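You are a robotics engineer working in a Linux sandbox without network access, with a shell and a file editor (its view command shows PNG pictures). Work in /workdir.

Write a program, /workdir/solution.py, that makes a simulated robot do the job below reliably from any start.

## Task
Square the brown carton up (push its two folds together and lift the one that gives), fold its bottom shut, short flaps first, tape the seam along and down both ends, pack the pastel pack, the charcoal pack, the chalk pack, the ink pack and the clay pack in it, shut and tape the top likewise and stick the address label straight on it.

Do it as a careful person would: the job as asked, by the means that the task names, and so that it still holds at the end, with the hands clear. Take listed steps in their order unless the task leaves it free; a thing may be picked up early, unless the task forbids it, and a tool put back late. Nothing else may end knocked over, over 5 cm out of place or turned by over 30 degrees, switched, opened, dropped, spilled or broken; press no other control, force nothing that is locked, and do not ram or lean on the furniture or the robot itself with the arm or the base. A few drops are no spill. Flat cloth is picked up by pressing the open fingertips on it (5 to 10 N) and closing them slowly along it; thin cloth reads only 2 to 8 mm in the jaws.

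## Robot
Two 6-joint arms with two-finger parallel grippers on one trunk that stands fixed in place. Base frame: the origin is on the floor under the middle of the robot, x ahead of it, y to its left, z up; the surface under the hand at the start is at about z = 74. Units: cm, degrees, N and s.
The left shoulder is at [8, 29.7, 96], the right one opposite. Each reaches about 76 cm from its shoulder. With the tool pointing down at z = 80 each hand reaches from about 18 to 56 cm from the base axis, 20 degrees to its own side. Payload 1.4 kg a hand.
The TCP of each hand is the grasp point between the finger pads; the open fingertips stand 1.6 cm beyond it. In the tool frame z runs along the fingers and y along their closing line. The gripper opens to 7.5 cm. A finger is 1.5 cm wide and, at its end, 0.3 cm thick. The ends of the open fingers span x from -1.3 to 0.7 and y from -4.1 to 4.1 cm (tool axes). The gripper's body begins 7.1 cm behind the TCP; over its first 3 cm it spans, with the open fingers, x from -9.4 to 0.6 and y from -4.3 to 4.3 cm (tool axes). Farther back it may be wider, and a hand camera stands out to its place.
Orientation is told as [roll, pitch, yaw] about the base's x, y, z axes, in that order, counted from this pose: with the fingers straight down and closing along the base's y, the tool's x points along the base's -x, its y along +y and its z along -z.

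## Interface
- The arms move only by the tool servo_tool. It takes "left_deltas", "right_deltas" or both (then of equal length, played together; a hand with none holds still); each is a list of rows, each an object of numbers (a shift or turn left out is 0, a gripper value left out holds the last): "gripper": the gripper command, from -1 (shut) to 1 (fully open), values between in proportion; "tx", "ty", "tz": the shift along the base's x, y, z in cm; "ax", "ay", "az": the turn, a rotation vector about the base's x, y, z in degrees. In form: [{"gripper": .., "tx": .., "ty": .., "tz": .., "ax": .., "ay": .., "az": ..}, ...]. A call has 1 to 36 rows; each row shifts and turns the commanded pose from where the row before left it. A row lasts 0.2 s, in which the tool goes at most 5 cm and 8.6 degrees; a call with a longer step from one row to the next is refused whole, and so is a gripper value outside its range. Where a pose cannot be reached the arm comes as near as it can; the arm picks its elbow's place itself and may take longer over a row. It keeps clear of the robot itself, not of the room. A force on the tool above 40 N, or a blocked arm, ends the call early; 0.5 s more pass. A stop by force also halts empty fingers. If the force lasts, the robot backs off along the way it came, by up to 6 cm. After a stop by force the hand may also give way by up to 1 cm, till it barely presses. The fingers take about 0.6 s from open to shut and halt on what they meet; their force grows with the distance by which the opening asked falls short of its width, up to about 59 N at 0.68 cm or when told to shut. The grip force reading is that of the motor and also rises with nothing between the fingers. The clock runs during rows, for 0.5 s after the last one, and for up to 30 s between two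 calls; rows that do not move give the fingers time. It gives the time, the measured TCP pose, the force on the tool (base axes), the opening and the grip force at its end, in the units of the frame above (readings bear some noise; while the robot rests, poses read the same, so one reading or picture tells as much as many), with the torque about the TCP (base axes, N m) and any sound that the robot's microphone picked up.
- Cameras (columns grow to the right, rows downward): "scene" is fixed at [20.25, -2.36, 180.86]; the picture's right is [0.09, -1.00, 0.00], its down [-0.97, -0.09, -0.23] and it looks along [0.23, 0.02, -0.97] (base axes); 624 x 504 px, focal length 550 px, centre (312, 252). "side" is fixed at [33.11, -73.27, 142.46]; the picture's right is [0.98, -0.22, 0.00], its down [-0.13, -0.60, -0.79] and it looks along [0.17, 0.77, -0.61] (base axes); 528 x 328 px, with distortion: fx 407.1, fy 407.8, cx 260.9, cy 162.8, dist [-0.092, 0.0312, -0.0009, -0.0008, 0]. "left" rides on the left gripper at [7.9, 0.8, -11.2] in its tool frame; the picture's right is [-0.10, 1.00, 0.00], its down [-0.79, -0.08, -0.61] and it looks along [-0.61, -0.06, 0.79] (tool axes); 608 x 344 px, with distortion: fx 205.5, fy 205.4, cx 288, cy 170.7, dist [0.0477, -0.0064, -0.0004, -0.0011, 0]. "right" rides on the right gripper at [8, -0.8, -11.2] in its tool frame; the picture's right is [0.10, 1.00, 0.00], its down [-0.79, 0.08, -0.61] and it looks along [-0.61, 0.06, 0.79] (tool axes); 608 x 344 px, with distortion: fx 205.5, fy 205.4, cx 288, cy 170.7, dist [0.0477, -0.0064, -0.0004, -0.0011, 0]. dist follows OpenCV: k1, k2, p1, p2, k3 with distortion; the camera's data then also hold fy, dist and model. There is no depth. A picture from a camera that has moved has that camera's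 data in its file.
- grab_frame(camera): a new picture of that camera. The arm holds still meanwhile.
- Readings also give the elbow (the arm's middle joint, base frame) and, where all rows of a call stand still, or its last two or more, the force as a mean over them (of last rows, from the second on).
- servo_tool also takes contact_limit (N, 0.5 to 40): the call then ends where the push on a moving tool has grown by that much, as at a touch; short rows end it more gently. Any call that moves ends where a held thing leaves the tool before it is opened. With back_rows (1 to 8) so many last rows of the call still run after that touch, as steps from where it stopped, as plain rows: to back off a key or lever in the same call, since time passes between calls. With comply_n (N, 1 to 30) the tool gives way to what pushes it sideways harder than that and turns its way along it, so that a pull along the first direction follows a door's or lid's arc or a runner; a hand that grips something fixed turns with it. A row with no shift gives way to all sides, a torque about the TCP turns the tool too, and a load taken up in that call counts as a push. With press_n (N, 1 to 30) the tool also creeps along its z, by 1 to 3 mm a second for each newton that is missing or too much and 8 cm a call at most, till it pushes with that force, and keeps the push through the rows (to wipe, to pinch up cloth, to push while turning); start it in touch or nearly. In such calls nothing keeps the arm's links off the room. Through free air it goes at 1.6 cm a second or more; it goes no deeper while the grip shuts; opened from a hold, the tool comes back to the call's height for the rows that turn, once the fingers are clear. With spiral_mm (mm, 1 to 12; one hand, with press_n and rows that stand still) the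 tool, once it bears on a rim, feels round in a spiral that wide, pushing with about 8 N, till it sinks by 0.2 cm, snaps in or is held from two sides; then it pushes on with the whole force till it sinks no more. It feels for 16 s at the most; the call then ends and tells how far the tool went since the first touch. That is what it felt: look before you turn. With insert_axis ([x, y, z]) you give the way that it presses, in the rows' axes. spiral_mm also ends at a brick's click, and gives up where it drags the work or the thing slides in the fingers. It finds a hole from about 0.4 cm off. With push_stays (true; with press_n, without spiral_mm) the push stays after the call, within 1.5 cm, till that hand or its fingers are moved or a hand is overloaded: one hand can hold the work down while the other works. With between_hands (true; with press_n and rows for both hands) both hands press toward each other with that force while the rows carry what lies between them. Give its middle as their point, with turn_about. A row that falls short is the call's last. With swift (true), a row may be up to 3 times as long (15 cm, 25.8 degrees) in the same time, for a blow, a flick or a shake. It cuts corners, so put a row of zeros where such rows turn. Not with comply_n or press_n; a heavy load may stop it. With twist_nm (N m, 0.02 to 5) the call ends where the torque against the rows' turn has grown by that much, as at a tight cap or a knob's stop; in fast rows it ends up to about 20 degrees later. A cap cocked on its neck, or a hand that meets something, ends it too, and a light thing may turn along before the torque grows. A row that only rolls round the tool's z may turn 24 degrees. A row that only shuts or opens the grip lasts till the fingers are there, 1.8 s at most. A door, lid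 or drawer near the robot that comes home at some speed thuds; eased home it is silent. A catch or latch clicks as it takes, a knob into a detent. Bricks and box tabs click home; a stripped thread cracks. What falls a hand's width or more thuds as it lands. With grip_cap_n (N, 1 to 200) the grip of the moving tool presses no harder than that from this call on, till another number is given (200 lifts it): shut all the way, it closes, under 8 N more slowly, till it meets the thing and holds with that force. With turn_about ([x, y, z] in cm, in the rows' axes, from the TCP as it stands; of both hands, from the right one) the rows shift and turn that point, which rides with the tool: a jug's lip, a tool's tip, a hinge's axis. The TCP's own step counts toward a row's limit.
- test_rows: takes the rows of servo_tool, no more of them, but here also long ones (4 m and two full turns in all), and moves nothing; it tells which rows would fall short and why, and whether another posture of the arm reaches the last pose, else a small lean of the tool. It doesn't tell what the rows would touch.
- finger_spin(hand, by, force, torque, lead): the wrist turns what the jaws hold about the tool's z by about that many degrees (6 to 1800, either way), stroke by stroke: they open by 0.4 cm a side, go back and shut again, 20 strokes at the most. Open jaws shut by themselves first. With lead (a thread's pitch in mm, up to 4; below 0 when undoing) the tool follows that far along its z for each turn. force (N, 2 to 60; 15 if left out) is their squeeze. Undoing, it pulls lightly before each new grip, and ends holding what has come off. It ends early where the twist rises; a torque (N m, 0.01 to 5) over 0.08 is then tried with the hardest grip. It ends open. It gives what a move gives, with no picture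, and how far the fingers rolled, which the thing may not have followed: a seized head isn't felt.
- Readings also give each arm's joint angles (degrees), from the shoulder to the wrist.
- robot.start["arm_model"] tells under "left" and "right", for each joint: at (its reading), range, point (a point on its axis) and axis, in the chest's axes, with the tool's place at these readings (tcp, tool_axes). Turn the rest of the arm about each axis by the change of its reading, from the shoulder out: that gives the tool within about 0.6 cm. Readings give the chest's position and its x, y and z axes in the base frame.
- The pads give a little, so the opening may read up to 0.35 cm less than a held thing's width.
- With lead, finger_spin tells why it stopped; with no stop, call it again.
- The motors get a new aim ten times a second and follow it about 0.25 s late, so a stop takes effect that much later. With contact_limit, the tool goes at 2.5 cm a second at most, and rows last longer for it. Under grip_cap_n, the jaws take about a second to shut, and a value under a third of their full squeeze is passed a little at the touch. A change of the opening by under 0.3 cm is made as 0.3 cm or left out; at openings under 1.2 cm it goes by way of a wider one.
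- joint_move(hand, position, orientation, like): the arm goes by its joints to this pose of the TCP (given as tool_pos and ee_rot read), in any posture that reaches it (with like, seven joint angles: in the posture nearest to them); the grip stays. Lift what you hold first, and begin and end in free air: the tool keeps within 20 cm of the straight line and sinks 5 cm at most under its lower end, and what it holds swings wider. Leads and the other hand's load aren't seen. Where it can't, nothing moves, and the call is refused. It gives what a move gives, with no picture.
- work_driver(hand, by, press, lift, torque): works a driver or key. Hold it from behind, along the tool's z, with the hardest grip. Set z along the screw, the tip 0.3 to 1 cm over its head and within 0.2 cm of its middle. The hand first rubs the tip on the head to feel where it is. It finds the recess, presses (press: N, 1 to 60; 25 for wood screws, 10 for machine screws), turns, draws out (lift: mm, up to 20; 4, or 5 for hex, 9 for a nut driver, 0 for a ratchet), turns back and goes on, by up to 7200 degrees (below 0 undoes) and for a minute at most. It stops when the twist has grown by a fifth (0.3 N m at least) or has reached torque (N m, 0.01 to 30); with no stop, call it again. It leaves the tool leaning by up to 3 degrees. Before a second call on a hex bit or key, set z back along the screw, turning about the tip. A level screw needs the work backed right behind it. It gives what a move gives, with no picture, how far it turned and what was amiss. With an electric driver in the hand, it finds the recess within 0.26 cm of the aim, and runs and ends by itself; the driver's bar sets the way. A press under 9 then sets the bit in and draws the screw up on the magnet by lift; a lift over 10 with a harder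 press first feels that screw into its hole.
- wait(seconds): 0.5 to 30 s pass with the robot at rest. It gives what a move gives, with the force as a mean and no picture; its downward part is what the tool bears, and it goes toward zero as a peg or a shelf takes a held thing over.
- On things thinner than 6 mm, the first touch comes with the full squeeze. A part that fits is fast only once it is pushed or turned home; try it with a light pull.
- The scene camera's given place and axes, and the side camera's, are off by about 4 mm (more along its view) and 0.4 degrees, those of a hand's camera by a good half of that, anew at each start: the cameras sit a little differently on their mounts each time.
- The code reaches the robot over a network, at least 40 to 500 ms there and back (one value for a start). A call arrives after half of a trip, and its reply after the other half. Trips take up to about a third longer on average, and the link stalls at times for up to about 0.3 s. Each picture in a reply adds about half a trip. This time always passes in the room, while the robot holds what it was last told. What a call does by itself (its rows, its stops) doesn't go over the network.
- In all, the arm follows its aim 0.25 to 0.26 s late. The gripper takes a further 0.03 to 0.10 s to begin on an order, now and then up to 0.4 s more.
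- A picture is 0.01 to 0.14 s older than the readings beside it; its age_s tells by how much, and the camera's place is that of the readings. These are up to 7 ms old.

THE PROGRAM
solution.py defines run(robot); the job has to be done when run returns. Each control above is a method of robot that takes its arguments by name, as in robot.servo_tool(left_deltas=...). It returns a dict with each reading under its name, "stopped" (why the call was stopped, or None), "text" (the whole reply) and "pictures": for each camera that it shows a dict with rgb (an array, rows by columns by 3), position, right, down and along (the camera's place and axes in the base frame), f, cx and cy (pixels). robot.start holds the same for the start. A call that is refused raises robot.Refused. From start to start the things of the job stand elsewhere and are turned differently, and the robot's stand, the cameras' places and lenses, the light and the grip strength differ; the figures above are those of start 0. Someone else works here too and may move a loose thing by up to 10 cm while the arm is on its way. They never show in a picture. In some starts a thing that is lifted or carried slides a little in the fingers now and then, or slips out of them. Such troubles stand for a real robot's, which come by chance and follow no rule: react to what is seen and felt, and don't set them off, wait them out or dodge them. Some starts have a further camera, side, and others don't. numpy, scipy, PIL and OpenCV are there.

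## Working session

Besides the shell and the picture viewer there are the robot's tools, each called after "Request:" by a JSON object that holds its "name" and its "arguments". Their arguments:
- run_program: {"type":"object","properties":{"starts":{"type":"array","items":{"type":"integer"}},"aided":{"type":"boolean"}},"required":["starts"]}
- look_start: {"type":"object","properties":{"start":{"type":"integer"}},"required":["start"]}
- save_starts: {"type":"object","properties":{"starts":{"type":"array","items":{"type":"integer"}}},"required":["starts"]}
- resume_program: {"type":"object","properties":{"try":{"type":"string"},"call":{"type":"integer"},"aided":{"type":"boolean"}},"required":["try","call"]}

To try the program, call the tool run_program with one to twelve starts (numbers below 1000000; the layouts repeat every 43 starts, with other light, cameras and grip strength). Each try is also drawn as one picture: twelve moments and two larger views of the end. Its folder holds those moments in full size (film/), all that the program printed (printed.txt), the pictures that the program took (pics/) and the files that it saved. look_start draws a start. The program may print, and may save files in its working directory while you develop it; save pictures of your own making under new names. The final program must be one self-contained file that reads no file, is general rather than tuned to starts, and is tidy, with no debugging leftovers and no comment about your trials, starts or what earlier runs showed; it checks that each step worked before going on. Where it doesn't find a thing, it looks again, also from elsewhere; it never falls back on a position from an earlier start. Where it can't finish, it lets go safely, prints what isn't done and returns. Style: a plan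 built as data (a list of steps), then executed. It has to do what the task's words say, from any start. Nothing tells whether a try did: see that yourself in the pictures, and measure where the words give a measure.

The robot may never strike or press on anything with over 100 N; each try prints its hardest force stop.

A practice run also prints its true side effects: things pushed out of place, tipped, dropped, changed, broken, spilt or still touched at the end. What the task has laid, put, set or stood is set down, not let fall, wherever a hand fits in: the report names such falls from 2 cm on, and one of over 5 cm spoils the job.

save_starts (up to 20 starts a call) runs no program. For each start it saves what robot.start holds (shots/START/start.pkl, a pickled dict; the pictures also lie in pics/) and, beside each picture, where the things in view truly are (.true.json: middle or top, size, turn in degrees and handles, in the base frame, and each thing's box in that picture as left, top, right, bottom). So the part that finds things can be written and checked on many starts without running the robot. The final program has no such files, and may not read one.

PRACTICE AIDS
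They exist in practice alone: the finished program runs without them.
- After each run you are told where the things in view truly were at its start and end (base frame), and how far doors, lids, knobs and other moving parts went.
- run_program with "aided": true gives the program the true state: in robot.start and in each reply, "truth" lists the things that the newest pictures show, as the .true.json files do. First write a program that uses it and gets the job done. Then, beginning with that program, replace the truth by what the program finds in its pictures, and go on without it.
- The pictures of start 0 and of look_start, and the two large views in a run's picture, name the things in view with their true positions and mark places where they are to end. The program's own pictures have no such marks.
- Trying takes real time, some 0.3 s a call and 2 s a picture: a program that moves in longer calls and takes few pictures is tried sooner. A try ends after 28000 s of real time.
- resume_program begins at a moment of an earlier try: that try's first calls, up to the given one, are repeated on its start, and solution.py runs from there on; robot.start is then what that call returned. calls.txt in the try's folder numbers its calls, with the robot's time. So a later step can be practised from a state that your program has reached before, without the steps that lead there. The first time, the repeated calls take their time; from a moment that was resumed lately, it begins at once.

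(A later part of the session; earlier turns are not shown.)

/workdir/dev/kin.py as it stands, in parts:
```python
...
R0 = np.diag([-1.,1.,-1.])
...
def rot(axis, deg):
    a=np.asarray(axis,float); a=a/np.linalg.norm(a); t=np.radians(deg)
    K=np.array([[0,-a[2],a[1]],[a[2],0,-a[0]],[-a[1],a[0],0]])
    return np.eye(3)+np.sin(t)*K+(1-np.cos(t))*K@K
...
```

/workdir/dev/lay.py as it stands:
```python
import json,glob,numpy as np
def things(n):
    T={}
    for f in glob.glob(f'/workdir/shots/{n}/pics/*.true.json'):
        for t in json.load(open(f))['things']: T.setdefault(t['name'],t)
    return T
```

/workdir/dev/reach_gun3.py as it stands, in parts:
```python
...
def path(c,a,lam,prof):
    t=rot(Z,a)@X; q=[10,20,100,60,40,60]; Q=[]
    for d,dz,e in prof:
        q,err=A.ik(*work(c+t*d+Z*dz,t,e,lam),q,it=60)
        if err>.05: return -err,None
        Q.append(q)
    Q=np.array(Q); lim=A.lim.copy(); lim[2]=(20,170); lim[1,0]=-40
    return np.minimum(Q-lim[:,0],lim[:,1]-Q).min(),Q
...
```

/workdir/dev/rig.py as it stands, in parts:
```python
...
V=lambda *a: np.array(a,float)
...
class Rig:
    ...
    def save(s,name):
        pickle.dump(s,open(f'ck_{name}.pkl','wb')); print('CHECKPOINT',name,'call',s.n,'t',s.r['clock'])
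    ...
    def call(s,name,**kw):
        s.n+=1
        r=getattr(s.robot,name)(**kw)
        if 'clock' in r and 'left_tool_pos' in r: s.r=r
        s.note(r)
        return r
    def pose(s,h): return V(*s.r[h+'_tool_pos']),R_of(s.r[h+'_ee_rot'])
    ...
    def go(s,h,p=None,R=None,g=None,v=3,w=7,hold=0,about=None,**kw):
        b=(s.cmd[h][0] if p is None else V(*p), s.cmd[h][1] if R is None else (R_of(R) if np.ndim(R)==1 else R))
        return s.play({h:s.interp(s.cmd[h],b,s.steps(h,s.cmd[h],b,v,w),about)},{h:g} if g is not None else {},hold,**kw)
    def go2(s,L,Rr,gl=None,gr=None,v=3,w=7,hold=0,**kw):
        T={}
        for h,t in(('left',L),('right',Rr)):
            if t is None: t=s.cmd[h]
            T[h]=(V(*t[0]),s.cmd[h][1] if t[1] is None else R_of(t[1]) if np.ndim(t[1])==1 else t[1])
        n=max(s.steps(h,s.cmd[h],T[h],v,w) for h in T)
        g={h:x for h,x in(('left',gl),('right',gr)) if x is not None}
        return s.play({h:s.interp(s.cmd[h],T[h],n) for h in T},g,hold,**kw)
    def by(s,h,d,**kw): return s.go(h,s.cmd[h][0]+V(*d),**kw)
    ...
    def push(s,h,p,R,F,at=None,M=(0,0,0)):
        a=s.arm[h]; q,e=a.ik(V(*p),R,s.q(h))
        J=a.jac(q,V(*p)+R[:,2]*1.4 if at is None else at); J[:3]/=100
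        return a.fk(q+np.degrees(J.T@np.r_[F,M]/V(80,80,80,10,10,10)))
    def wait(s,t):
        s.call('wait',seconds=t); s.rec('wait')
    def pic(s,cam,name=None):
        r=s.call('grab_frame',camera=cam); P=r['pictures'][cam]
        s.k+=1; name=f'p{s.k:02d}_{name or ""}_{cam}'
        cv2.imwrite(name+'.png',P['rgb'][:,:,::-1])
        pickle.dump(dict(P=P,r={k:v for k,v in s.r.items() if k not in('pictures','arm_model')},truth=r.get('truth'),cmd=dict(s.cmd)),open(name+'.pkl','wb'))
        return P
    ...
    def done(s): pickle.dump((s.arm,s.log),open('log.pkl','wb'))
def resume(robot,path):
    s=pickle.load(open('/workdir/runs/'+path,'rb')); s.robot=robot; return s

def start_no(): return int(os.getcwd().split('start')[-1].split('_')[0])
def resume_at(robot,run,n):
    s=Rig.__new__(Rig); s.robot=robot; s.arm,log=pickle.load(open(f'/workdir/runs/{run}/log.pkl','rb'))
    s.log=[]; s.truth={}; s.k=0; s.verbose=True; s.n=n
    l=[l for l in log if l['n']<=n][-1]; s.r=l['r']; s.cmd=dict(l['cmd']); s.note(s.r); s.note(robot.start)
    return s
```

View /workdir/start0/pics/000_scene.png

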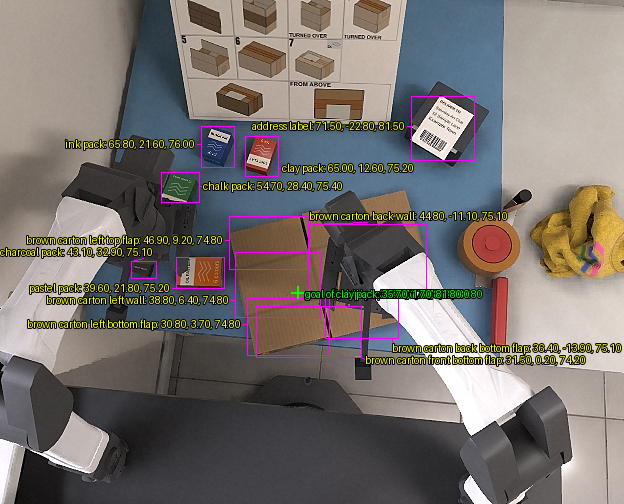

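View /workdir/start0/pics/000_side.png

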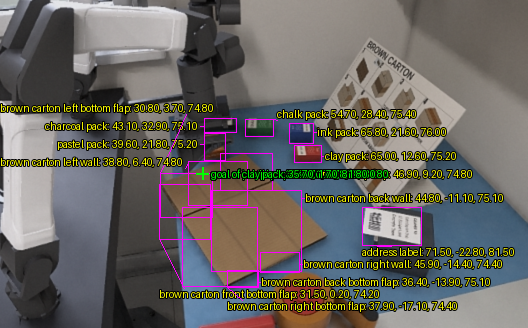

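```bash
cd /workdir; cat > solution.py <<'EOF'
import sys; sys.path.insert(0,'/workdir/dev')
from rig import *
from lay import things
RES={4:19,33:21,16:48}
def run(robot):
    n=start_no(); g=resume_at(robot,f'018_start{n}',RES[n]); g.verbose=False
    ang=lambda: g.truth['brown carton left wall']['now']
    def tcp(tip,R): return tip-R[:,2]*1.6
    def tip(h): p,R=g.pose(h); return p+R[:,2]*1.6
    T=things(n)['brown carton']; Rc=rot(Z,T['yaw']+90); u=Rc@-Y
    RL=lambda a: Rc@rot(X,-a)@R0; RR=lambda a: Rc@rot(X,a)@R0
    b0=tip('right'); a0=tip('left')
    def state(tag):
        g.call('grab_frame',camera='side'); T=g.truth
        print(tag,'ang',ang(),'lw',T['brown carton left wall']['centre'],'c',T['brown carton']['centre'],T['brown carton']['yaw'],'tipL',tip('left'),'tipR',tip('right'),'F',g.r['left_force'],g.r['right_force'],g.r['stopped'] or '')
    def left(th,b,lean,fr):
        t=np.radians(th); B=b-u*15.2; L=B+22.2*(-np.cos(t)*u+np.sin(t)*Z)+Z*.2
        d=b-L; D=np.linalg.norm(d); F=min(16,70*D/330/np.sin(t))*d/D+fr*(B-L)/22.2
        return g.push('left',tcp(L,RL(lean)),RL(lean),F),F
    try:
        state('s')
        for th,sh,ll,lr in ((35,1,55,0),(50,4,52,5),(65,8,48,15),(82,12,45,28)):
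            b=b0-u*sh; b[2]=b0[2]+0.1
            L,F=left(th,b,ll,2)
            g.go2(L,g.push('right',tcp(b,RR(lr)),RR(lr),-u*(F@u)),v=1.5,w=3,hold=1); state(th)
        g.pic('side'); g.save('a82')
        g.go('left',*left(85,b,42,5)[0],v=1,hold=1); state('press')
        g.go('right',g.cmd['right'][0]+u*6+Z*5,v=2); g.by('right',u*14+Z*9); state('away')
        for th,ll in ((95,40),(105,36),(115,32),(122,30)):
            g.go('left',*left(th,b,ll,4)[0],v=1.5,w=3,hold=1); state(th)
        g.pic('side'); g.save('a122')
        for th,ll in ((110,34),(100,38),(90,42)):
            t=np.radians(th); L=b-u*15.2+22.2*(-np.cos(t)*u+np.sin(t)*Z)
            g.go('left',*g.push('left',tcp(L,RL(ll)),RL(ll),(u*np.cos(t)-Z*np.sin(t))*3),v=1.5,w=3,hold=1); state(th)
        g.by('left',-u*4+Z*3,v=1.5,hold=2); state('free')
        g.wait(5); state('later')
        g.pic('side'); g.save('sq')
    finally: g.done()
EOF
```

```text
(no output)
```

Request:
{"name": "resume_program", "arguments": {"try": "018_start4", "call": 19, "aided": true}}

```text
start 4: the program ran to its end; ended at 82 s after 35 calls; force stops 0; side effects: none; picture: runs/019_start4/film.png
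truly, at the start (base frame, cm): brown carton middle [40.5, 5.5, 74.2], turned -90.0 degrees; pastel pack middle [35.9, 23.8, 75.2], turned -16.0 degrees; brown carton inside top [36.0, 5.5, 81.8], turned -90.0 degrees; charcoal pack middle [31.1, 35.8, 75.1], turned -125.0 degrees; chalk pack middle [58.0, 35.6, 75.4], turned -139.0 degrees; ink pack middle [47.5, 28.8, 76.0], turned 31.0 degrees; clay pack middle [60.2, 21.6, 75.2], turned 34.0 degrees; address label middle [64.5, -21.0, 81.5], turned -90.0 degrees; red tape gun middle [42.4, -29.6, 76.9], turned 2.0 degrees; yellow t-shirt middle [48.1, -52.8, 77.2], its own corners (two of the hem, then the upper outer ends) [[48.9, -64.4, 74.2], [51.4, -50.5, 74.1], [43.4, -51.8, 74.1], [50.9, -56.8, 76.3]], the middle of its top edge [47.1, -60.8, 77.8], 20% lying open; brown carton left bottom flap middle [32.0, 9.0, 74.8], turned to 0.0 degrees (shut 90.0, open 0.0); brown carton left wall middle [40.5, 9.0, 74.8], turned to 2.0 degrees (shut 90.0, open 0.0); brown carton left top flap middle [49.0, 9.0, 74.8], turned to 0.0 degrees (shut 90.0, open 0.0); brown carton front bottom flap middle [31.6, 5.5, 74.2], turned to 0.0 degrees (shut 90.0, open 0.0); brown carton right bottom flap middle [32.0, -13.0, 74.4], turned to -0.0 degrees (shut 90.0, open 0.0); brown carton front top flap middle [49.4, 5.5, 74.2], turned to 0.0 degrees (shut 90.0, open 0.0)
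truly, at the end (base frame, cm): brown carton middle [41.0, 12.3, 83.8], turned -90.0 degrees; pastel pack middle [35.9, 23.8, 75.2], turned -16.0 degrees; brown carton inside top [36.5, 5.7, 87.6], turned -90.0 degrees; charcoal pack middle [31.1, 35.8, 75.1], turned -125.0 degrees; chalk pack middle [58.0, 35.6, 75.4], turned -139.0 degrees; ink pack middle [47.5, 28.8, 76.0], turned 31.0 degrees; clay pack middle [60.2, 21.6, 75.2], turned 34.0 degrees; address label middle [64.5, -21.0, 81.5], turned -90.0 degrees; brown carton left wall middle [41.0, 10.1, 93.6], turned to 60.0 degrees (shut 90.0, open 0.0); brown carton left top flap middle [49.5, 10.1, 93.6], turned to 0.1 degrees (shut 90.0, open 0.0); brown carton left bottom flap middle [32.5, 10.2, 93.6], turned to 0.1 degrees (shut 90.0, open 0.0); red tape gun middle [42.4, -29.6, 76.9], turned 2.0 degrees; brown carton front top flap middle [49.9, 12.2, 83.8], turned to 0.0 degrees (shut 90.0, open 0.0); brown carton front bottom flap middle [32.1, 12.4, 83.8], turned to 0.0 degrees (shut 90.0, open 0.0); brown carton back wall middle [40.9, -3.0, 84.0], turned to 120.0 degrees (shut 90.0, open 0.0); brown carton back top flap middle [49.7, -3.1, 84.0], turned to 0.0 degrees (shut 90.0, open 0.0)
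truly, parts that move: brown carton left bottom flap turns from 90 (shut) to 0 (open) degrees: 0 at the start, 0 to 0.1 on the way, 0.1 at the end; brown carton left wall turns from 90 (shut) to 0 (open) degrees: 2 at the start, 2 to 121.6 on the way, 60 at the end; brown carton left top flap turns from 90 (shut) to 0 (open) degrees: 0 at the start, 0 to 0.1 on the way, 0.1 at the end; brown carton front bottom flap turns from 90 (shut) to 0 (open) degrees: 0 at the start, 0 to 0 on the way, 0 at the end; brown carton right bottom flap turns from 90 (shut) to 0 (open) degrees: -0 at the start, -0 to 0.4 on the way, 0.4 at the end; brown carton front top flap turns from 90 (shut) to 0 (open) degrees: 0 at the start, 0 to 0 on the way, 0 at the end; brown carton right wall turns from 90 (shut) to 0 (open) degrees: 2 at the start, 2 to 90.4 on the way, 83 at the end; brown carton right top flap turns from 90 (shut) to 0 (open) degrees: -0 at the start, -0 to -0 on the way, 0 at the end
9.6, 9.1, 82.3] c [39.7, 6.2, 77.8] -88.0 tipL [41.75 16.32 82.11] tipR [ 43.36 -19.24  74.47] F [-1.4, 13.6, 1.8] [0.5, -14.3, -1.0] 
35 ang 33.2 lw [40.5, 8.8, 85.6] c [40.5, 6.7, 79.4] -90.0 tipL [42.84 16.02 85.19] tipR [ 43.4  -18.22  74.75] F [-0.7, 13.5, 4.8] [-3.8, -15.9, 0.0] 
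50 ang 50.5 lw [40.6, 7.2, 90.8] c [40.6, 7.0, 82.0] -90.0 tipL [43.03 14.57 90.24] tipR [ 43.42 -16.19  74.77] F [-1.3, 7.5, 3.8] [-3.4, -11.2, 0.1] 
65 ang 68.4 lw [40.8, 5.7, 94.8] c [40.8, 8.2, 84.0] -90.0 tipL [43.27 13.2  94.08] tipR [ 43.7  -12.36  74.92] F [-1.1, 5.2, 4.8] [-1.0, -8.1, -0.8] 
82 ang 86.6 lw [41.0, 3.1, 97.1] c [40.9, 8.7, 85.1] -90.0 tipL [43.33 10.79 96.22] tipR [44.04 -8.38 74.88] F [-1.1, 3.3, 5.5] [0.3, -6.5, -0.5] 
CHECKPOINT a82 call 29 t 43.4
press ang 90.4 lw [41.0, 1.9, 97.3] c [40.9, 8.2, 85.2] -90.0 tipL [43.35  9.57 96.37] tipR [44.08 -8.22 74.91] F [-1.9, 2.4, 6.4] [0.7, -5.1, 0.4] 
away ang 83.0 lw [40.9, 1.8, 96.4] c [40.9, 8.2, 85.2] -90.0 tipL [43.37  9.58 96.39] tipR [ 43.54 -25.18  88.02] F [-1.6, 2.5, 6.6] [0.2, -0.1, -1.4] 
95 ang 92.6 lw [40.9, -1.9, 96.5] c [40.9, 6.3, 85.3] 90.0 tipL [43.3   5.94 96.49] tipR [ 42.92 -25.31  88.25] F [-3.3, 2.0, 4.7] [0.2, 0.3, -1.9] 
105 ang 102.7 lw [40.8, -5.7, 96.0] c [40.9, 4.4, 85.1] 90.0 tipL [43.2   2.2  95.96] tipR [ 42.95 -25.31  88.29] F [-4.1, 0.5, 5.3] [-1.0, 0.1, -1.6] 
115 ang 114.0 lw [40.8, -9.8, 94.6] c [40.9, 2.3, 84.5] 90.0 tipL [43.17 -1.61 94.57] tipR [ 42.97 -25.31  88.33] F [-3.8, -0.3, 4.7] [0.2, 0.7, -2.1] 
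122 ang 121.6 lw [40.8, -12.4, 93.3] c [40.9, 1.0, 83.8] 90.0 tipL [43.18 -4.17 93.26] tipR [ 43.   -25.32  88.36] F [-4.7, -0.7, 4.0] [-0.1, -0.7, -2.1] 
CHECKPOINT a122 call 43 t 61.5
110 ang 109.4 lw [40.8, -8.1, 95.3] c [40.9, 3.2, 84.8] 90.0 tipL [43.68 -0.01 95.4 ] tipR [ 43.04 -25.31  88.41] F [2.8, -2.5, 5.5] [-0.2, -0.2, -1.8] 
100 ang 98.6 lw [40.8, -4.1, 96.3] c [40.9, 5.2, 85.3] 90.0 tipL [43.59  3.92 96.4 ] tipR [ 43.06 -25.31  88.44] F [3.2, -0.9, 5.5] [0.0, 0.5, -1.3] 
90 ang 88.6 lw [40.9, -0.3, 96.5] c [40.9, 7.1, 85.3] -91.0 tipL [43.53  7.64 96.67] tipR [ 43.08 -25.31  88.46] F [3.6, -0.2, 5.0] [0.6, -0.7, -0.1] 
free ang 60.0 lw [41.0, 10.1, 93.6] c [41.0, 12.3, 83.8] -90.0 tipL [43.17 12.02 97.91] tipR [ 43.11 -25.31  88.49] F [-2.0, 0.3, -1.7] [0.6, 0.0, -0.5] 
later ang 60.0 lw [41.0, 10.1, 93.6] c [41.0, 12.3, 83.8] -90.0 tipL [43.22 12.07 97.99] tipR [ 43.16 -25.33  88.55] F [-1.1, -0.4, -0.6] [0.7, -0.2, -0.6] 
CHECKPOINT sq call 54 t 80.1
```

```bash
cd /workdir
cat > solution.py <<'EOF'
import sys; sys.path.insert(0,'/workdir/dev')
from rig import *
from lay import things
def run(robot):
    n=start_no(); g=resume(robot,'019_start4/ck_a122.pkl'); g.verbose=False
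    ang=lambda: g.truth['brown carton left wall']['now']
    def tcp(tip,R): return tip-R[:,2]*1.6
    def tip(h): p,R=g.pose(h); return p+R[:,2]*1.6
    T=things(n)['brown carton']; Rc=rot(Z,T['yaw']+90); u=Rc@-Y
    RL=lambda a: Rc@rot(X,-a)@R0
    def state(tag):
        g.call('grab_frame',camera='side'); T=g.truth
        print(tag,'ang',ang(),'lw',T['brown carton left wall']['centre'],'tipL',tip('left'),'F',g.r['left_force'],g.r['stopped'] or '')
    B=V(43.3,7.6,74.3)
    def at(th,ll,fr,ft):
        t=np.radians(th); r=-np.cos(t)*u+np.sin(t)*Z; L=B+22.2*r
        g.go('left',*g.push('left',tcp(L,RL(ll)),RL(ll),-fr*r+ft*(np.sin(t)*u+np.cos(t)*Z)),v=1.5,w=3,hold=1); state(th)
    try:
        for th,ll in ((132,25),(142,20),(150,15)): at(th,ll,3,2)
        g.pic('side'); g.save('a150')
        for th,ll in ((140,20),(130,25),(120,30),(110,34),(100,38),(90,42)): at(th,ll,3,0)
        g.by('left',-u*4+Z*3,v=1.5,hold=2); state('free')
        g.wait(5); state('later')
        g.pic('side'); g.save('sq')
    finally: g.done()
EOF
```

```text
(no output)
```

Request:
{"name": "resume_program", "arguments": {"try": "019_start4", "call": 43, "aided": true}}

```text
start 4: the program ran to its end; ended at 98 s after 24 calls; force stops 0; side effects: none; picture: runs/020_start4/film.png
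truly, at the start (base frame, cm): brown carton middle [40.5, 5.5, 74.2], turned -90.0 degrees; pastel pack middle [35.9, 23.8, 75.2], turned -16.0 degrees; brown carton inside top [36.0, 5.5, 81.8], turned -90.0 degrees; charcoal pack middle [31.1, 35.8, 75.1], turned -125.0 degrees; chalk pack middle [58.0, 35.6, 75.4], turned -139.0 degrees; ink pack middle [47.5, 28.8, 76.0], turned 31.0 degrees; clay pack middle [60.2, 21.6, 75.2], turned 34.0 degrees; address label middle [64.5, -21.0, 81.5], turned -90.0 degrees; red tape gun middle [42.4, -29.6, 76.9], turned 2.0 degrees; yellow t-shirt middle [48.1, -52.8, 77.2], its own corners (two of the hem, then the upper outer ends) [[48.9, -64.4, 74.2], [51.4, -50.5, 74.1], [43.4, -51.8, 74.1], [50.9, -56.8, 76.3]], the middle of its top edge [47.1, -60.8, 77.8], 20% lying open; brown carton left bottom flap middle [32.0, 9.0, 74.8], turned to 0.0 degrees (shut 90.0, open 0.0); brown carton left wall middle [40.5, 9.0, 74.8], turned to 2.0 degrees (shut 90.0, open 0.0); brown carton left top flap middle [49.0, 9.0, 74.8], turned to 0.0 degrees (shut 90.0, open 0.0); brown carton front bottom flap middle [31.6, 5.5, 74.2], turned to 0.0 degrees (shut 90.0, open 0.0); brown carton right bottom flap middle [32.0, -13.0, 74.4], turned to -0.0 degrees (shut 90.0, open 0.0); brown carton front top flap middle [49.4, 5.5, 74.2], turned to 0.0 degrees (shut 90.0, open 0.0)
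truly, at the end (base frame, cm): brown carton middle [40.5, 10.2, 85.4], turned 88.0 degrees; pastel pack middle [35.9, 23.8, 75.2], turned -16.0 degrees; brown carton inside top [35.8, 2.6, 85.3], turned 88.0 degrees; charcoal pack middle [31.1, 35.8, 75.1], turned -125.0 degrees; chalk pack middle [58.0, 35.6, 75.4], turned -139.0 degrees; ink pack middle [47.5, 28.8, 76.0], turned 31.0 degrees; clay pack middle [60.2, 21.6, 75.2], turned 34.0 degrees; address label middle [64.5, -21.0, 81.5], turned -90.0 degrees; brown carton left wall middle [40.3, 2.4, 96.5], turned to 90.7 degrees (shut 90.0, open 0.0); brown carton left top flap middle [48.8, 2.1, 96.5], turned to 0.1 degrees (shut 90.0, open 0.0); red tape gun middle [42.4, -29.6, 76.9], turned 2.0 degrees; brown carton front top flap middle [49.4, 9.9, 85.4], turned to 0.0 degrees (shut 90.0, open 0.0); brown carton left bottom flap middle [31.8, 2.6, 96.5], turned to 0.1 degrees (shut 90.0, open 0.0); brown carton front bottom flap middle [31.6, 10.4, 85.4], turned to 0.0 degrees (shut 90.0, open 0.0); brown carton back wall middle [40.1, -5.2, 85.4], turned to 89.3 degrees (shut 90.0, open 0.0); brown carton back top flap middle [48.9, -5.5, 85.4], turned to 0.0 degrees (shut 90.0, open 0.0)
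truly, parts that move: brown carton left bottom flap turns from 90 (shut) to 0 (open) degrees: 0 at the start, 0 to 0.1 on the way, 0.1 at the end; brown carton left wall turns from 90 (shut) to 0 (open) degrees: 2 at the start, 2 to 135 on the way, 90.7 at the end; brown carton left top flap turns from 90 (shut) to 0 (open) degrees: 0 at the start, 0 to 0.1 on the way, 0.1 at the end; brown carton front bottom flap turns from 90 (shut) to 0 (open) degrees: 0 at the start, 0 to 0 on the way, 0 at the end; brown carton right bottom flap turns from 90 (shut) to 0 (open) degrees: -0 at the start, -0 to -0 on the way, -0 at the end; brown carton front top flap turns from 90 (shut) to 0 (open) degrees: 0 at the start, 0 to 0 on the way, 0 at the end; brown carton back wall turns from 90 (shut) to 0 (open) degrees: 157.2 at the start, 45 to 157.2 on the way, 89.3 at the end; brown carton back top flap turns from 90 (shut) to 0 (open) degrees: -0 at the start, -0 to -0 on the way, 0 at the end
132 ang 131.6 lw [40.8, -15.4, 91.0] tipL [43.58 -7.37 91.13] F [-4.5, 1.9, 1.9] 
142 ang 135.0 lw [40.5, -18.0, 88.9] tipL [ 43.17 -10.1   89.95] F [-3.4, 2.2, 5.0] 
150 ang 135.0 lw [40.5, -20.3, 87.2] tipL [ 43.15 -12.2   89.18] F [-0.1, -1.6, 9.3] 
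CHECKPOINT a150 call 50 t 70.4
140 ang 135.0 lw [40.5, -18.5, 88.6] tipL [ 43.36 -10.34  89.88] F [0.0, -1.9, 7.2] 
130 ang 135.0 lw [40.2, -14.7, 90.1] tipL [43.15 -6.51 90.35] F [5.1, -5.8, 3.8] 
120 ang 128.9 lw [39.9, -11.2, 91.7] tipL [42.87 -3.13 91.98] F [4.2, -3.0, 2.9] 
110 ang 118.6 lw [40.0, -7.9, 93.8] tipL [43.31  0.1  94.09] F [4.5, -3.2, 2.2] 
100 ang 108.8 lw [40.1, -4.5, 95.4] tipL [43.54  3.49 95.57] F [3.4, -1.8, 3.4] 
90 ang 98.9 lw [40.2, -0.8, 96.3] tipL [43.74  7.11 96.44] F [3.0, -1.8, 4.4] 
free ang 90.7 lw [40.3, 2.4, 96.5] tipL [43.01 11.74 97.43] F [-1.9, -0.8, -2.0] 
later ang 90.7 lw [40.3, 2.4, 96.5] tipL [43.04 11.8  97.54] F [-0.7, 0.2, -2.1] 
CHECKPOINT sq call 67 t 96.4
```

```bash
cd /workdir; cat > solution.py <<'EOF'
import sys; sys.path.insert(0,'/workdir/dev')
from rig import *
from lay import things
def run(robot):
    n=start_no(); g=resume(robot,'019_start4/ck_a122.pkl'); g.verbose=False
    ang=lambda: g.truth['brown carton left wall']['now']
    def tcp(tip,R): return tip-R[:,2]*1.6
    def tip(h): p,R=g.pose(h); return p+R[:,2]*1.6
    T=things(n)['brown carton']; Rc=rot(Z,T['yaw']+90); u=Rc@-Y
    RL=lambda a: Rc@rot(X,-a)@R0
    def state(tag):
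        g.call('grab_frame',camera='side'); T=g.truth
        print(tag,'t',g.r['clock'],'ang',ang(),'lw',T['brown carton left wall']['centre'],'tipL',tip('left'),'F',g.r['left_force'],g.r['stopped'] or '')
    B=V(43.3,7.6,74.3)
    def at(th,ll,fr,ft,dr=0,show=True,**k):
        t=np.radians(th); r=-np.cos(t)*u+np.sin(t)*Z; L=B+(22.2+dr)*r
        g.go('left',*g.push('left',tcp(L,RL(ll)),RL(ll),-fr*r+ft*(np.sin(t)*u+np.cos(t)*Z)),v=2.5,w=5,**k)
        if show: state(th)
    def release():
        at(112,33,2,0,show=False); at(100,38,1.5,0); at(96,40,0,0,2.5,hold=3); g.wait(2); state('free')
    def engage():
        a=ang(); lw=V(*g.truth['brown carton left wall']['centre'])
        at(a-3,42,0,0,2.5,show=False); at(a+3,42,3,1)
    try:
        g.wait(15); state('held')
        release()
        if ang()>72:
            engage()
            for th,ll in ((105,36),(120,30),(133,25)): at(th,ll,3,1.5,show=th>130)
            at(122,30,2,0,show=False); release()
            engage()
            for th,ll in ((105,36),(120,30),(133,25)): at(th,ll,3,1.5,show=th>130)
            g.wait(20)
            at(122,30,2,0,show=False); release()
    finally: g.done()
EOF
```

```text
(no output)
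```

Request:
{"name": "resume_program", "arguments": {"try": "019_start4", "call": 43, "aided": true}}

```text
start 4: the program ran to its end; ended at 90 s after 9 calls; force stops 0; side effects: none; picture: runs/021_start4/film.png
truly, at the start (base frame, cm): brown carton middle [40.5, 5.5, 74.2], turned -90.0 degrees; pastel pack middle [35.9, 23.8, 75.2], turned -16.0 degrees; brown carton inside top [36.0, 5.5, 81.8], turned -90.0 degrees; charcoal pack middle [31.1, 35.8, 75.1], turned -125.0 degrees; chalk pack middle [58.0, 35.6, 75.4], turned -139.0 degrees; ink pack middle [47.5, 28.8, 76.0], turned 31.0 degrees; clay pack middle [60.2, 21.6, 75.2], turned 34.0 degrees; address label middle [64.5, -21.0, 81.5], turned -90.0 degrees; red tape gun middle [42.4, -29.6, 76.9], turned 2.0 degrees; yellow t-shirt middle [48.1, -52.8, 77.2], its own corners (two of the hem, then the upper outer ends) [[48.9, -64.4, 74.2], [51.4, -50.5, 74.1], [43.4, -51.8, 74.1], [50.9, -56.8, 76.3]], the middle of its top edge [47.1, -60.8, 77.8], 20% lying open; brown carton left bottom flap middle [32.0, 9.0, 74.8], turned to 0.0 degrees (shut 90.0, open 0.0); brown carton left wall middle [40.5, 9.0, 74.8], turned to 2.0 degrees (shut 90.0, open 0.0); brown carton left top flap middle [49.0, 9.0, 74.8], turned to 0.0 degrees (shut 90.0, open 0.0); brown carton front bottom flap middle [31.6, 5.5, 74.2], turned to 0.0 degrees (shut 90.0, open 0.0); brown carton right bottom flap middle [32.0, -13.0, 74.4], turned to -0.0 degrees (shut 90.0, open 0.0); brown carton front top flap middle [49.4, 5.5, 74.2], turned to 0.0 degrees (shut 90.0, open 0.0)
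truly, at the end (base frame, cm): brown carton middle [41.0, 11.1, 84.4], turned -90.0 degrees; pastel pack middle [35.9, 23.8, 75.2], turned -16.0 degrees; brown carton inside top [36.5, 4.1, 87.4], turned -90.0 degrees; charcoal pack middle [31.1, 35.8, 75.1], turned -125.0 degrees; chalk pack middle [58.0, 35.6, 75.4], turned -139.0 degrees; ink pack middle [47.5, 28.8, 76.0], turned 31.0 degrees; clay pack middle [60.2, 21.6, 75.2], turned 34.0 degrees; address label middle [64.5, -21.0, 81.5], turned -90.0 degrees; brown carton left wall middle [40.9, 7.8, 94.8], turned to 66.8 degrees (shut 90.0, open 0.0); brown carton left top flap middle [49.4, 7.7, 94.8], turned to 0.1 degrees (shut 90.0, open 0.0); brown carton left bottom flap middle [32.4, 7.9, 94.8], turned to 0.1 degrees (shut 90.0, open 0.0); red tape gun middle [42.4, -29.6, 76.9], turned 2.0 degrees; brown carton front top flap middle [49.9, 11.1, 84.4], turned to 0.0 degrees (shut 90.0, open 0.0); brown carton back wall middle [40.8, -4.2, 84.6], turned to 113.2 degrees (shut 90.0, open 0.0); brown carton back top flap middle [49.7, -4.3, 84.6], turned to 0.0 degrees (shut 90.0, open 0.0); brown carton front bottom flap middle [32.1, 11.2, 84.4], turned to 0.0 degrees (shut 90.0, open 0.0)
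truly, parts that move: brown carton left bottom flap turns from 90 (shut) to 0 (open) degrees: 0 at the start, 0 to 0.1 on the way, 0.1 at the end; brown carton left wall turns from 90 (shut) to 0 (open) degrees: 2 at the start, 2 to 121.7 on the way, 66.8 at the end; brown carton left top flap turns from 90 (shut) to 0 (open) degrees: 0 at the start, 0 to 0.1 on the way, 0.1 at the end; brown carton front bottom flap turns from 90 (shut) to 0 (open) degrees: 0 at the start, 0 to 0 on the way, 0 at the end; brown carton right bottom flap turns from 90 (shut) to 0 (open) degrees: -0 at the start, -0 to -0 on the way, -0 at the end; brown carton front top flap turns from 90 (shut) to 0 (open) degrees: 0 at the start, 0 to 0 on the way, 0 at the end; brown carton back wall turns from 90 (shut) to 0 (open) degrees: 58.4 at the start, 58.3 to 113.2 on the way, 113.2 at the end; brown carton back top flap turns from 90 (shut) to 0 (open) degrees: 0 at the start, 0 to 0 on the way, 0 at the end
held t 79.2 ang 121.7 lw [40.8, -12.4, 93.3] tipL [43.23 -4.15 93.26] F [-2.6, -1.5, 3.9] 
100 t 82.8 ang 99.7 lw [40.8, -4.6, 96.2] tipL [43.77  3.39 96.35] F [3.6, -0.9, 4.3] 
96 t 85.6 ang 66.9 lw [40.9, 7.8, 94.8] tipL [43.3   5.05 97.21] F [-0.8, 0.2, -2.0] 
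free t 89.3 ang 66.8 lw [40.9, 7.8, 94.8] tipL [43.34  5.03 97.29] F [-1.2, -0.9, -2.4]
```

```bash
cd /workdir
cat > solution.py <<'EOF'
import sys; sys.path.insert(0,'/workdir/dev')
from rig import *
from lay import things
RES={4:19,33:21,16:48}
def run(robot):
    n=start_no(); g=resume_at(robot,f'018_start{n}',RES[n]); g.verbose=False
    ang=lambda: g.truth['brown carton left wall']['now']
    def tcp(tip,R): return tip-R[:,2]*1.6
    def tip(h): p,R=g.pose(h); return p+R[:,2]*1.6
    T=things(n)['brown carton']; Rc=rot(Z,T['yaw']+90); u=Rc@-Y
    RL=lambda a: Rc@rot(X,-a)@R0; RR=lambda a: Rc@rot(X,a)@R0
    b0=tip('right'); a0=tip('left')
    def state(tag):
        g.call('grab_frame',camera='side'); T=g.truth
        print(tag,'ang',ang(),'lw',T['brown carton left wall']['centre'],T['brown carton']['yaw'],'tipL',tip('left'),'tipR',tip('right'),'F',g.r['left_force'],g.r['stopped'] or '')
    def left(th,b,lean,fr,ft=None,dr=0):
        t=np.radians(th); B=b-u*15.2; r=-np.cos(t)*u+np.sin(t)*Z; L=B+(22.2+dr)*r+Z*.2
        d=b-L; D=np.linalg.norm(d); F=(min(14,50*D/330/np.sin(t))*d/D if ft is None else ft*np.cross(r,np.cross(Z,u))*-1)-fr*r
        return g.push('left',tcp(L,RL(lean)),RL(lean),F),F
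    try:
        state('s')
        for th,sh,ll,lr in ((35,1,55,0),(50,4,52,5),(65,8,48,15),(82,12,45,28)):
            b=b0-u*sh; b[2]=b0[2]+0.1
            L,F=left(th,b,ll,2)
            g.go2(L,g.push('right',tcp(b,RR(lr)),RR(lr),-u*(F@u)),v=1.5,w=3); state(th)
        g.go('right',g.cmd['right'][0]+u*6+Z*5,v=2); g.by('right',u*14+Z*9); state('away')
        for th,ll in ((95,40),(110,35),(125,30),(137,25)):
            g.go('left',*left(th,b,ll,3.5,1.5)[0],v=2,w=4); state(th)
        for th,ll,fr,dr in ((125,30,2,0),(112,35,1.5,0),(100,38,1,0),(97,40,0,2.5)):
            g.go('left',*left(th,b,ll,fr,0,dr)[0],v=2,w=4); state(th)
        g.by('left',-u*4+Z*2,v=1.5,hold=2); state('free')
        g.pic('side'); g.save('sq')
    finally: g.done()
EOF
python3 -c "
import numpy as np
u=np.array([0,-1,0.]);Z=np.array([0,0,1.]);r=Z
print(np.cross(r,np.cross(Z,u))*-1)"
```

```text
[ 0. -1. -0.]
```

Request:
{"name": "resume_program", "arguments": {"try": "018_start33", "call": 21, "aided": true}}

```text
start 33: the program ran to its end; ended at 70 s after 31 calls; force stops 0; side effects: none; picture: runs/022_start33/film.png
truly, at the start (base frame, cm): brown carton middle [45.7, 9.4, 74.2], turned -87.0 degrees; pastel pack middle [47.9, 31.4, 75.2], turned -123.0 degrees; brown carton inside top [41.2, 9.1, 81.8], turned -87.0 degrees; charcoal pack middle [35.6, 31.7, 75.1], turned 169.0 degrees; chalk pack middle [63.8, 10.4, 75.4], turned 27.0 degrees; ink pack middle [44.9, 42.2, 76.0], turned 73.0 degrees; clay pack middle [64.4, 23.1, 75.2], turned 26.0 degrees; address label middle [68.4, -13.6, 81.5], turned -78.0 degrees; yellow t-shirt middle [48.1, -47.8, 77.2], its own corners (two of the hem, then the upper outer ends) [[48.9, -59.4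, 74.2], [51.4, -45.5, 74.1], [43.4, -46.8, 74.1], [50.9, -51.8, 76.3]], the middle of its top edge [47.0, -55.8, 77.8], 20% lying open; red tape gun middle [42.7, -25.2, 76.9], turned -7.0 degrees; brown carton left bottom flap middle [37.0, 12.5, 74.8], turned to 0.0 degrees (shut 90.0, open 0.0); brown carton front bottom flap middle [36.8, 8.9, 74.2], turned to 0.0 degrees (shut 90.0, open 0.0); brown carton left wall middle [45.5, 12.9, 74.8], turned to 2.0 degrees (shut 90.0, open 0.0); brown carton right bottom flap middle [38.1, -9.5, 74.4], turned to -0.0 degrees (shut 90.0, open 0.0); brown carton left top flap middle [54.0, 13.3, 74.8], turned to 0.0 degrees (shut 90.0, open 0.0); brown carton back bottom flap middle [37.5, -6.0, 75.1], turned to 0.0 degrees (shut 90.0, open 0.0)
truly, at the end (base frame, cm): brown carton middle [45.5, 10.0, 74.2], turned -86.0 degrees; pastel pack middle [47.9, 31.4, 75.2], turned -123.0 degrees; brown carton inside top [41.1, 9.7, 81.9], turned -86.0 degrees; charcoal pack middle [35.6, 31.7, 75.1], turned 169.0 degrees; chalk pack middle [63.8, 10.4, 75.4], turned 27.0 degrees; ink pack middle [44.9, 42.2, 76.0], turned 73.0 degrees; clay pack middle [64.4, 23.1, 75.2], turned 26.0 degrees; address label middle [68.4, -13.6, 81.5], turned -78.0 degrees; red tape gun middle [42.7, -25.3, 76.9], turned -8.0 degrees; brown carton right wall middle [46.6, -7.5, 78.1], turned to 30.9 degrees (shut 90.0, open 0.0); brown carton back wall middle [46.3, -2.9, 82.3], turned to 149.1 degrees (shut 90.0, open 0.0); brown carton right bottom flap middle [38.1, -8.0, 78.1], turned to -0.0 degrees (shut 90.0, open 0.0); brown carton right top flap middle [55.1, -7.0, 78.1], turned to 1.0 degrees (shut 90.0, open 0.0); brown carton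 back bottom flap middle [37.4, -3.4, 82.3], turned to 0.0 degrees (shut 90.0, open 0.0); brown carton back top flap middle [55.2, -2.3, 82.3], turned to 0.0 degrees (shut 90.0, open 0.0); brown carton left wall middle [45.2, 14.6, 78.4], turned to 30.9 degrees (shut 90.0, open 0.0)
truly, parts that move: brown carton left bottom flap turns from 90 (shut) to 0 (open) degrees: 0 at the start, 0 to 0.3 on the way, 0.3 at the end; brown carton front bottom flap turns from 90 (shut) to 0 (open) degrees: 0 at the start, 0 to 0 on the way, 0 at the end; brown carton left wall turns from 90 (shut) to 0 (open) degrees: 2 at the start, 2 to 85.3 on the way, 30.9 at the end; brown carton right bottom flap turns from 90 (shut) to 0 (open) degrees: -0 at the start, -0 to -0 on the way, -0 at the end; brown carton left top flap turns from 90 (shut) to 0 (open) degrees: 0 at the start, 0 to 0.4 on the way, 0.4 at the end; brown carton back bottom flap turns from 90 (shut) to 0 (open) degrees: 0 at the start, 0 to 0 on the way, 0 at the end; brown carton right wall turns from 90 (shut) to 0 (open) degrees: 2 at the start, 2 to 85.3 on the way, 30.9 at the end; brown carton back wall turns from 90 (shut) to 0 (open) degrees: 178 at the start, 94.7 to 178 on the way, 149.1 at the end
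s ang 27.0 lw [45.2, 13.1, 83.4] -87.0 tipL [44.77 20.09 82.2 ] tipR [ 47.25 -14.23  75.19] F [-0.6, 16.4, 3.7] 
35 ang 42.8 lw [45.6, 12.7, 88.2] -87.0 tipL [45.08 19.94 86.46] tipR [ 47.43 -12.56  75.72] F [-1.9, 7.1, 1.8] 
50 ang 57.9 lw [45.7, 11.5, 92.4] -87.0 tipL [45.41 18.66 90.9 ] tipR [ 46.98 -10.16  75.69] F [-0.2, 3.8, 2.0] 
65 ang 71.9 lw [45.7, 10.8, 95.3] -87.0 tipL [45.47 17.98 93.73] tipR [47.04 -6.62 75.97] F [-1.7, 2.4, 1.7] 
82 ang 85.3 lw [45.8, 8.7, 97.0] -87.0 tipL [45.56 15.99 95.76] tipR [46.84 -3.33 75.56] F [0.2, 2.2, 2.3] 
away ang 30.9 lw [45.2, 14.6, 78.4] -86.0 tipL [45.43 15.98 95.39] tipR [ 47.81 -20.73  88.6 ] F [-0.5, 0.0, -0.3] 
95 ang 30.9 lw [45.2, 14.6, 78.4] -86.0 tipL [45.3  11.15 95.82] tipR [ 47.14 -20.92  88.77] F [-2.6, 1.0, -1.5] 
110 ang 30.9 lw [45.2, 14.6, 78.4] -86.0 tipL [45.49  6.03 94.99] tipR [ 47.16 -20.93  88.8 ] F [-4.4, 1.5, -1.4] 
125 ang 30.9 lw [45.2, 14.6, 78.4] -86.0 tipL [46.2   1.27 92.37] tipR [ 47.19 -20.93  88.85] F [-5.3, 1.3, -0.8] 
137 ang 30.9 lw [45.2, 14.6, 78.4] -86.0 tipL [46.61 -1.96 89.22] tipR [ 47.21 -20.93  88.87] F [-4.3, 2.6, -1.8] 
125 ang 30.9 lw [45.2, 14.6, 78.4] -86.0 tipL [46.61  1.36 91.63] tipR [ 47.23 -20.93  88.9 ] F [3.0, -1.5, 1.0] 
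112 ang 30.9 lw [45.2, 14.6, 78.4] -86.0 tipL [46.66  5.28 94.31] tipR [ 47.23 -20.93  88.89] F [5.0, -1.2, 1.6] 
100 ang 30.9 lw [45.2, 14.6, 78.4] -86.0 tipL [46.77  9.42 95.83] tipR [ 47.25 -20.93  88.92] F [5.3, -0.9, 1.9] 
97 ang 30.9 lw [45.2, 14.6, 78.4] -86.0 tipL [46.35 10.18 98.  ] tipR [ 47.27 -20.93  88.94] F [-0.5, -1.2, -1.6] 
free ang 30.9 lw [45.2, 14.6, 78.4] -86.0 tipL [ 45.84  13.87 100.94] tipR [ 47.26 -20.94  88.97] F [-2.2, 0.6, -1.1] 
CHECKPOINT sq call 52 t 68.2
```

Request:
{"name": "resume_program", "arguments": {"try": "018_start16", "call": 48, "aided": true}}

```text
start 16: the program crashed; ended at 95 s after 28 calls; force stops 0; side effects: none; picture: runs/023_start16/film.png
truly, at the start (base frame, cm): brown carton middle [50.5, 5.5, 74.2], turned -90.0 degrees; pastel pack middle [38.3, 22.4, 75.2], turned 107.0 degrees; brown carton inside top [46.0, 5.5, 81.8], turned -90.0 degrees; charcoal pack middle [44.0, 35.0, 75.1], turned -93.0 degrees; chalk pack middle [48.6, 22.9, 75.4], turned -11.0 degrees; ink pack middle [53.8, 36.6, 76.0], turned -18.0 degrees; clay pack middle [74.2, 21.0, 75.2], turned -14.0 degrees; address label middle [74.5, -21.0, 81.5], turned -90.0 degrees; brown carton back bottom flap middle [41.6, -9.5, 75.1], turned to 0.0 degrees (shut 90.0, open 0.0); brown carton front bottom flap middle [41.6, 5.5, 74.2], turned to 0.0 degrees (shut 90.0, open 0.0); brown carton right bottom flap middle [42.0, -13.0, 74.4], turned to -0.0 degrees (shut 90.0, open 0.0); brown carton left bottom flap middle [42.0, 9.0, 74.8], turned to 0.0 degrees (shut 90.0, open 0.0); brown carton back wall middle [50.5, -9.5, 75.1], turned to 178.0 degrees (shut 90.0, open 0.0); brown carton right wall middle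 [50.5, -13.0, 74.4], turned to 2.0 degrees (shut 90.0, open 0.0); brown carton left wall middle [50.5, 9.0, 74.8], turned to 2.0 degrees (shut 90.0, open 0.0); brown carton left top flap middle [59.0, 9.0, 74.8], turned to 0.0 degrees (shut 90.0, open 0.0)
truly, at the end (base frame, cm): brown carton middle [53.4, 13.4, 76.1], turned -93.0 degrees; pastel pack middle [38.3, 22.4, 75.2], turned 107.0 degrees; brown carton inside top [48.9, 12.3, 83.6], turned -93.0 degrees; charcoal pack middle [44.0, 35.0, 75.1], turned -93.0 degrees; chalk pack middle [47.6, 23.4, 75.4], turned -20.0 degrees; ink pack middle [53.8, 36.6, 76.0], turned -18.0 degrees; clay pack middle [74.2, 21.0, 75.2], turned -14.0 degrees; address label middle [74.5, -21.0, 81.5], turned -90.0 degrees; red tape gun middle [52.4, -29.6, 76.9], turned 2.0 degrees; brown carton left wall middle [53.6, 16.9, 80.0], turned to 22.5 degrees (shut 90.0, open 0.0); brown carton back wall middle [52.6, -1.3, 79.7], turned to 157.5 degrees (shut 90.0, open 0.0); brown carton left bottom flap middle [45.1, 17.3, 80.0], turned to 0.1 degrees (shut 90.0, open 0.0); brown carton back bottom flap middle [43.7, -0.8, 79.7], turned to 0.0 degrees (shut 90.0, open 0.0); brown carton left top flap middle [62.1, 16.4, 80.0], turned to 0.1 degrees (shut 90.0, open 0.0); brown carton back top flap middle [61.4, -1.8, 79.7], turned to 0.1 degrees (shut 90.0, open 0.0); brown carton front bottom flap middle [44.5, 13.9, 76.1], turned to -0.1 degrees (shut 90.0, open 0.0)
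truly, parts that move: brown carton back bottom flap turns from 90 (shut) to 0 (open) degrees: 0 at the start, 0 to 0 on the way, 0 at the end; brown carton front bottom flap turns from 90 (shut) to 0 (open) degrees: 0 at the start, -0.1 to 0 on the way, -0.1 at the end; brown carton right bottom flap turns from 90 (shut) to 0 (open) degrees: -0 at the start, -0 to 0.2 on the way, 0.2 at the end; brown carton left bottom flap turns from 90 (shut) to 0 (open) degrees: 0 at the start, 0 to 0.1 on the way, 0.1 at the end; brown carton back wall turns from 90 (shut) to 0 (open) degrees: 178 at the start, 97 to 178 on the way, 157.5 at the end; brown carton right wall turns from 90 (shut) to 0 (open) degrees: 2 at the start, 2 to 22.8 on the way, 22.8 at the end; brown carton left wall turns from 90 (shut) to 0 (open) degrees: 2 at the start, 2 to 83 on the way, 22.5 at the end; brown carton left top flap turns from 90 (shut) to 0 (open) degrees: 0 at the start, 0 to 0.1 on the way, 0.1 at the end
.47] F [-0.3, 6.1, 3.2] 
65 ang 75.8 lw [52.1, 7.5, 95.9] -91.0 tipL [52.32 14.84 94.82] tipR [51.61 -8.26 75.89] F [-6.1, 1.4, 0.2] 
82 ang 83.0 lw [52.7, 5.6, 96.6] -97.0 tipL [54.21 12.82 96.74] tipR [51.14 -5.19 74.55] F [-3.3, 2.1, 1.5] 
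away ang 22.5 lw [53.6, 16.9, 80.0] -93.0 tipL [54.14 12.63 96.3 ] tipR [ 52.35 -23.71  90.46] F [-0.6, 0.5, 0.0] 
95 ang 22.5 lw [53.6, 16.9, 80.0] -93.0 tipL [49.73  8.32 94.44] tipR [ 52.31 -23.92  89.92] F [2.1, -0.8, -0.4] 
110 ang 22.5 lw [53.6, 16.9, 80.0] -93.0 tipL [48.95  3.52 93.58] tipR [ 52.32 -23.92  89.92] F [-3.0, 0.3, -0.4] 
125 ang 22.5 lw [53.6, 16.9, 80.0] -93.0 tipL [47.31 -0.   90.96] tipR [ 52.32 -23.92  89.92] F [-3.7, 1.0, -0.4] 
137 ang 22.5 lw [53.6, 16.9, 80.0] -93.0 tipL [46.46 -2.16 87.76] tipR [ 52.33 -23.92  89.92] F [-1.3, 1.0, 1.4] 
125 ang 22.5 lw [53.6, 16.9, 80.0] -93.0 tipL [47.83 -0.13 89.59] tipR [ 52.34 -23.91  89.91] F [4.0, -1.1, 0.3] 
112 ang 22.5 lw [53.6, 16.9, 80.0] -93.0 tipL [49.41  3.02 92.29] tipR [ 52.35 -23.91  89.91] F [-0.1, -0.5, 0.1] 
100 ang 22.5 lw [53.6, 16.9, 80.0] -93.0 tipL [53.34  6.15 96.47] tipR [ 52.35 -23.91  89.91] F [1.8, -1.0, 1.0] 
97 ang 22.5 lw [53.6, 16.9, 80.0] -93.0 tipL [51.8   6.98 97.61] tipR [ 52.36 -23.91  89.91] F [4.3, -1.7, 0.9] 
Traceback (most recent call last):
  File "solution.py", line 31, in run
    g.by('left',-u*4+Z*2,v=1.5,hold=2); state('free')
    ~~~~^^^^^^^^^^^^^^^^^^^^^^^^^^^^^^
  File "/workdir/dev/rig.py", line 87, in by
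    def by(s,h,d,**kw): return s.go(h,s.cmd[h][0]+V(*d),**kw)
                               ~~~~^^^^^^^^^^^^^^^^^^^^^^^^^^
  File "/workdir/dev/rig.py", line 78, in go
    return s.play({h:s.interp(s.cmd[h],b,s.steps(h,s.cmd[h],b,v,w),about)},{h:g} if g is not None else {},hold,**kw)
           ~~~~~~^^^^^^^^^^^^^^^^^^^^^^^^^^^^^^^^^^^^^^^^^^^^^^^^^^^^^^^^^^^^^^^^^^^^^^^^^^^^^^^^^^^^^^^^^^^^^^^^^^^
  File "/workdir/dev/rig.py", line 58, in play
    if e>0.1 or q[2]<12: raise RuntimeError(f'unreachable {h} row {j} {b[0]} {rpy_of(b[1])} q{q} e{e}')
                         ^^^^^^^^^^^^^^^^^^^^^^^^^^^^^^^^^^^^^^^^^^^^^^^^^^^^^^^^^^^^^^^^^^^^^^^^^^^^^^
RuntimeError: unreachable left row 1 [ 50.88  10.75 101.58] [-41.34  -5.13   0.51] q[ 9.69 59.79 14.79 88.   50.32 13.45] e1.6603604223093371
```

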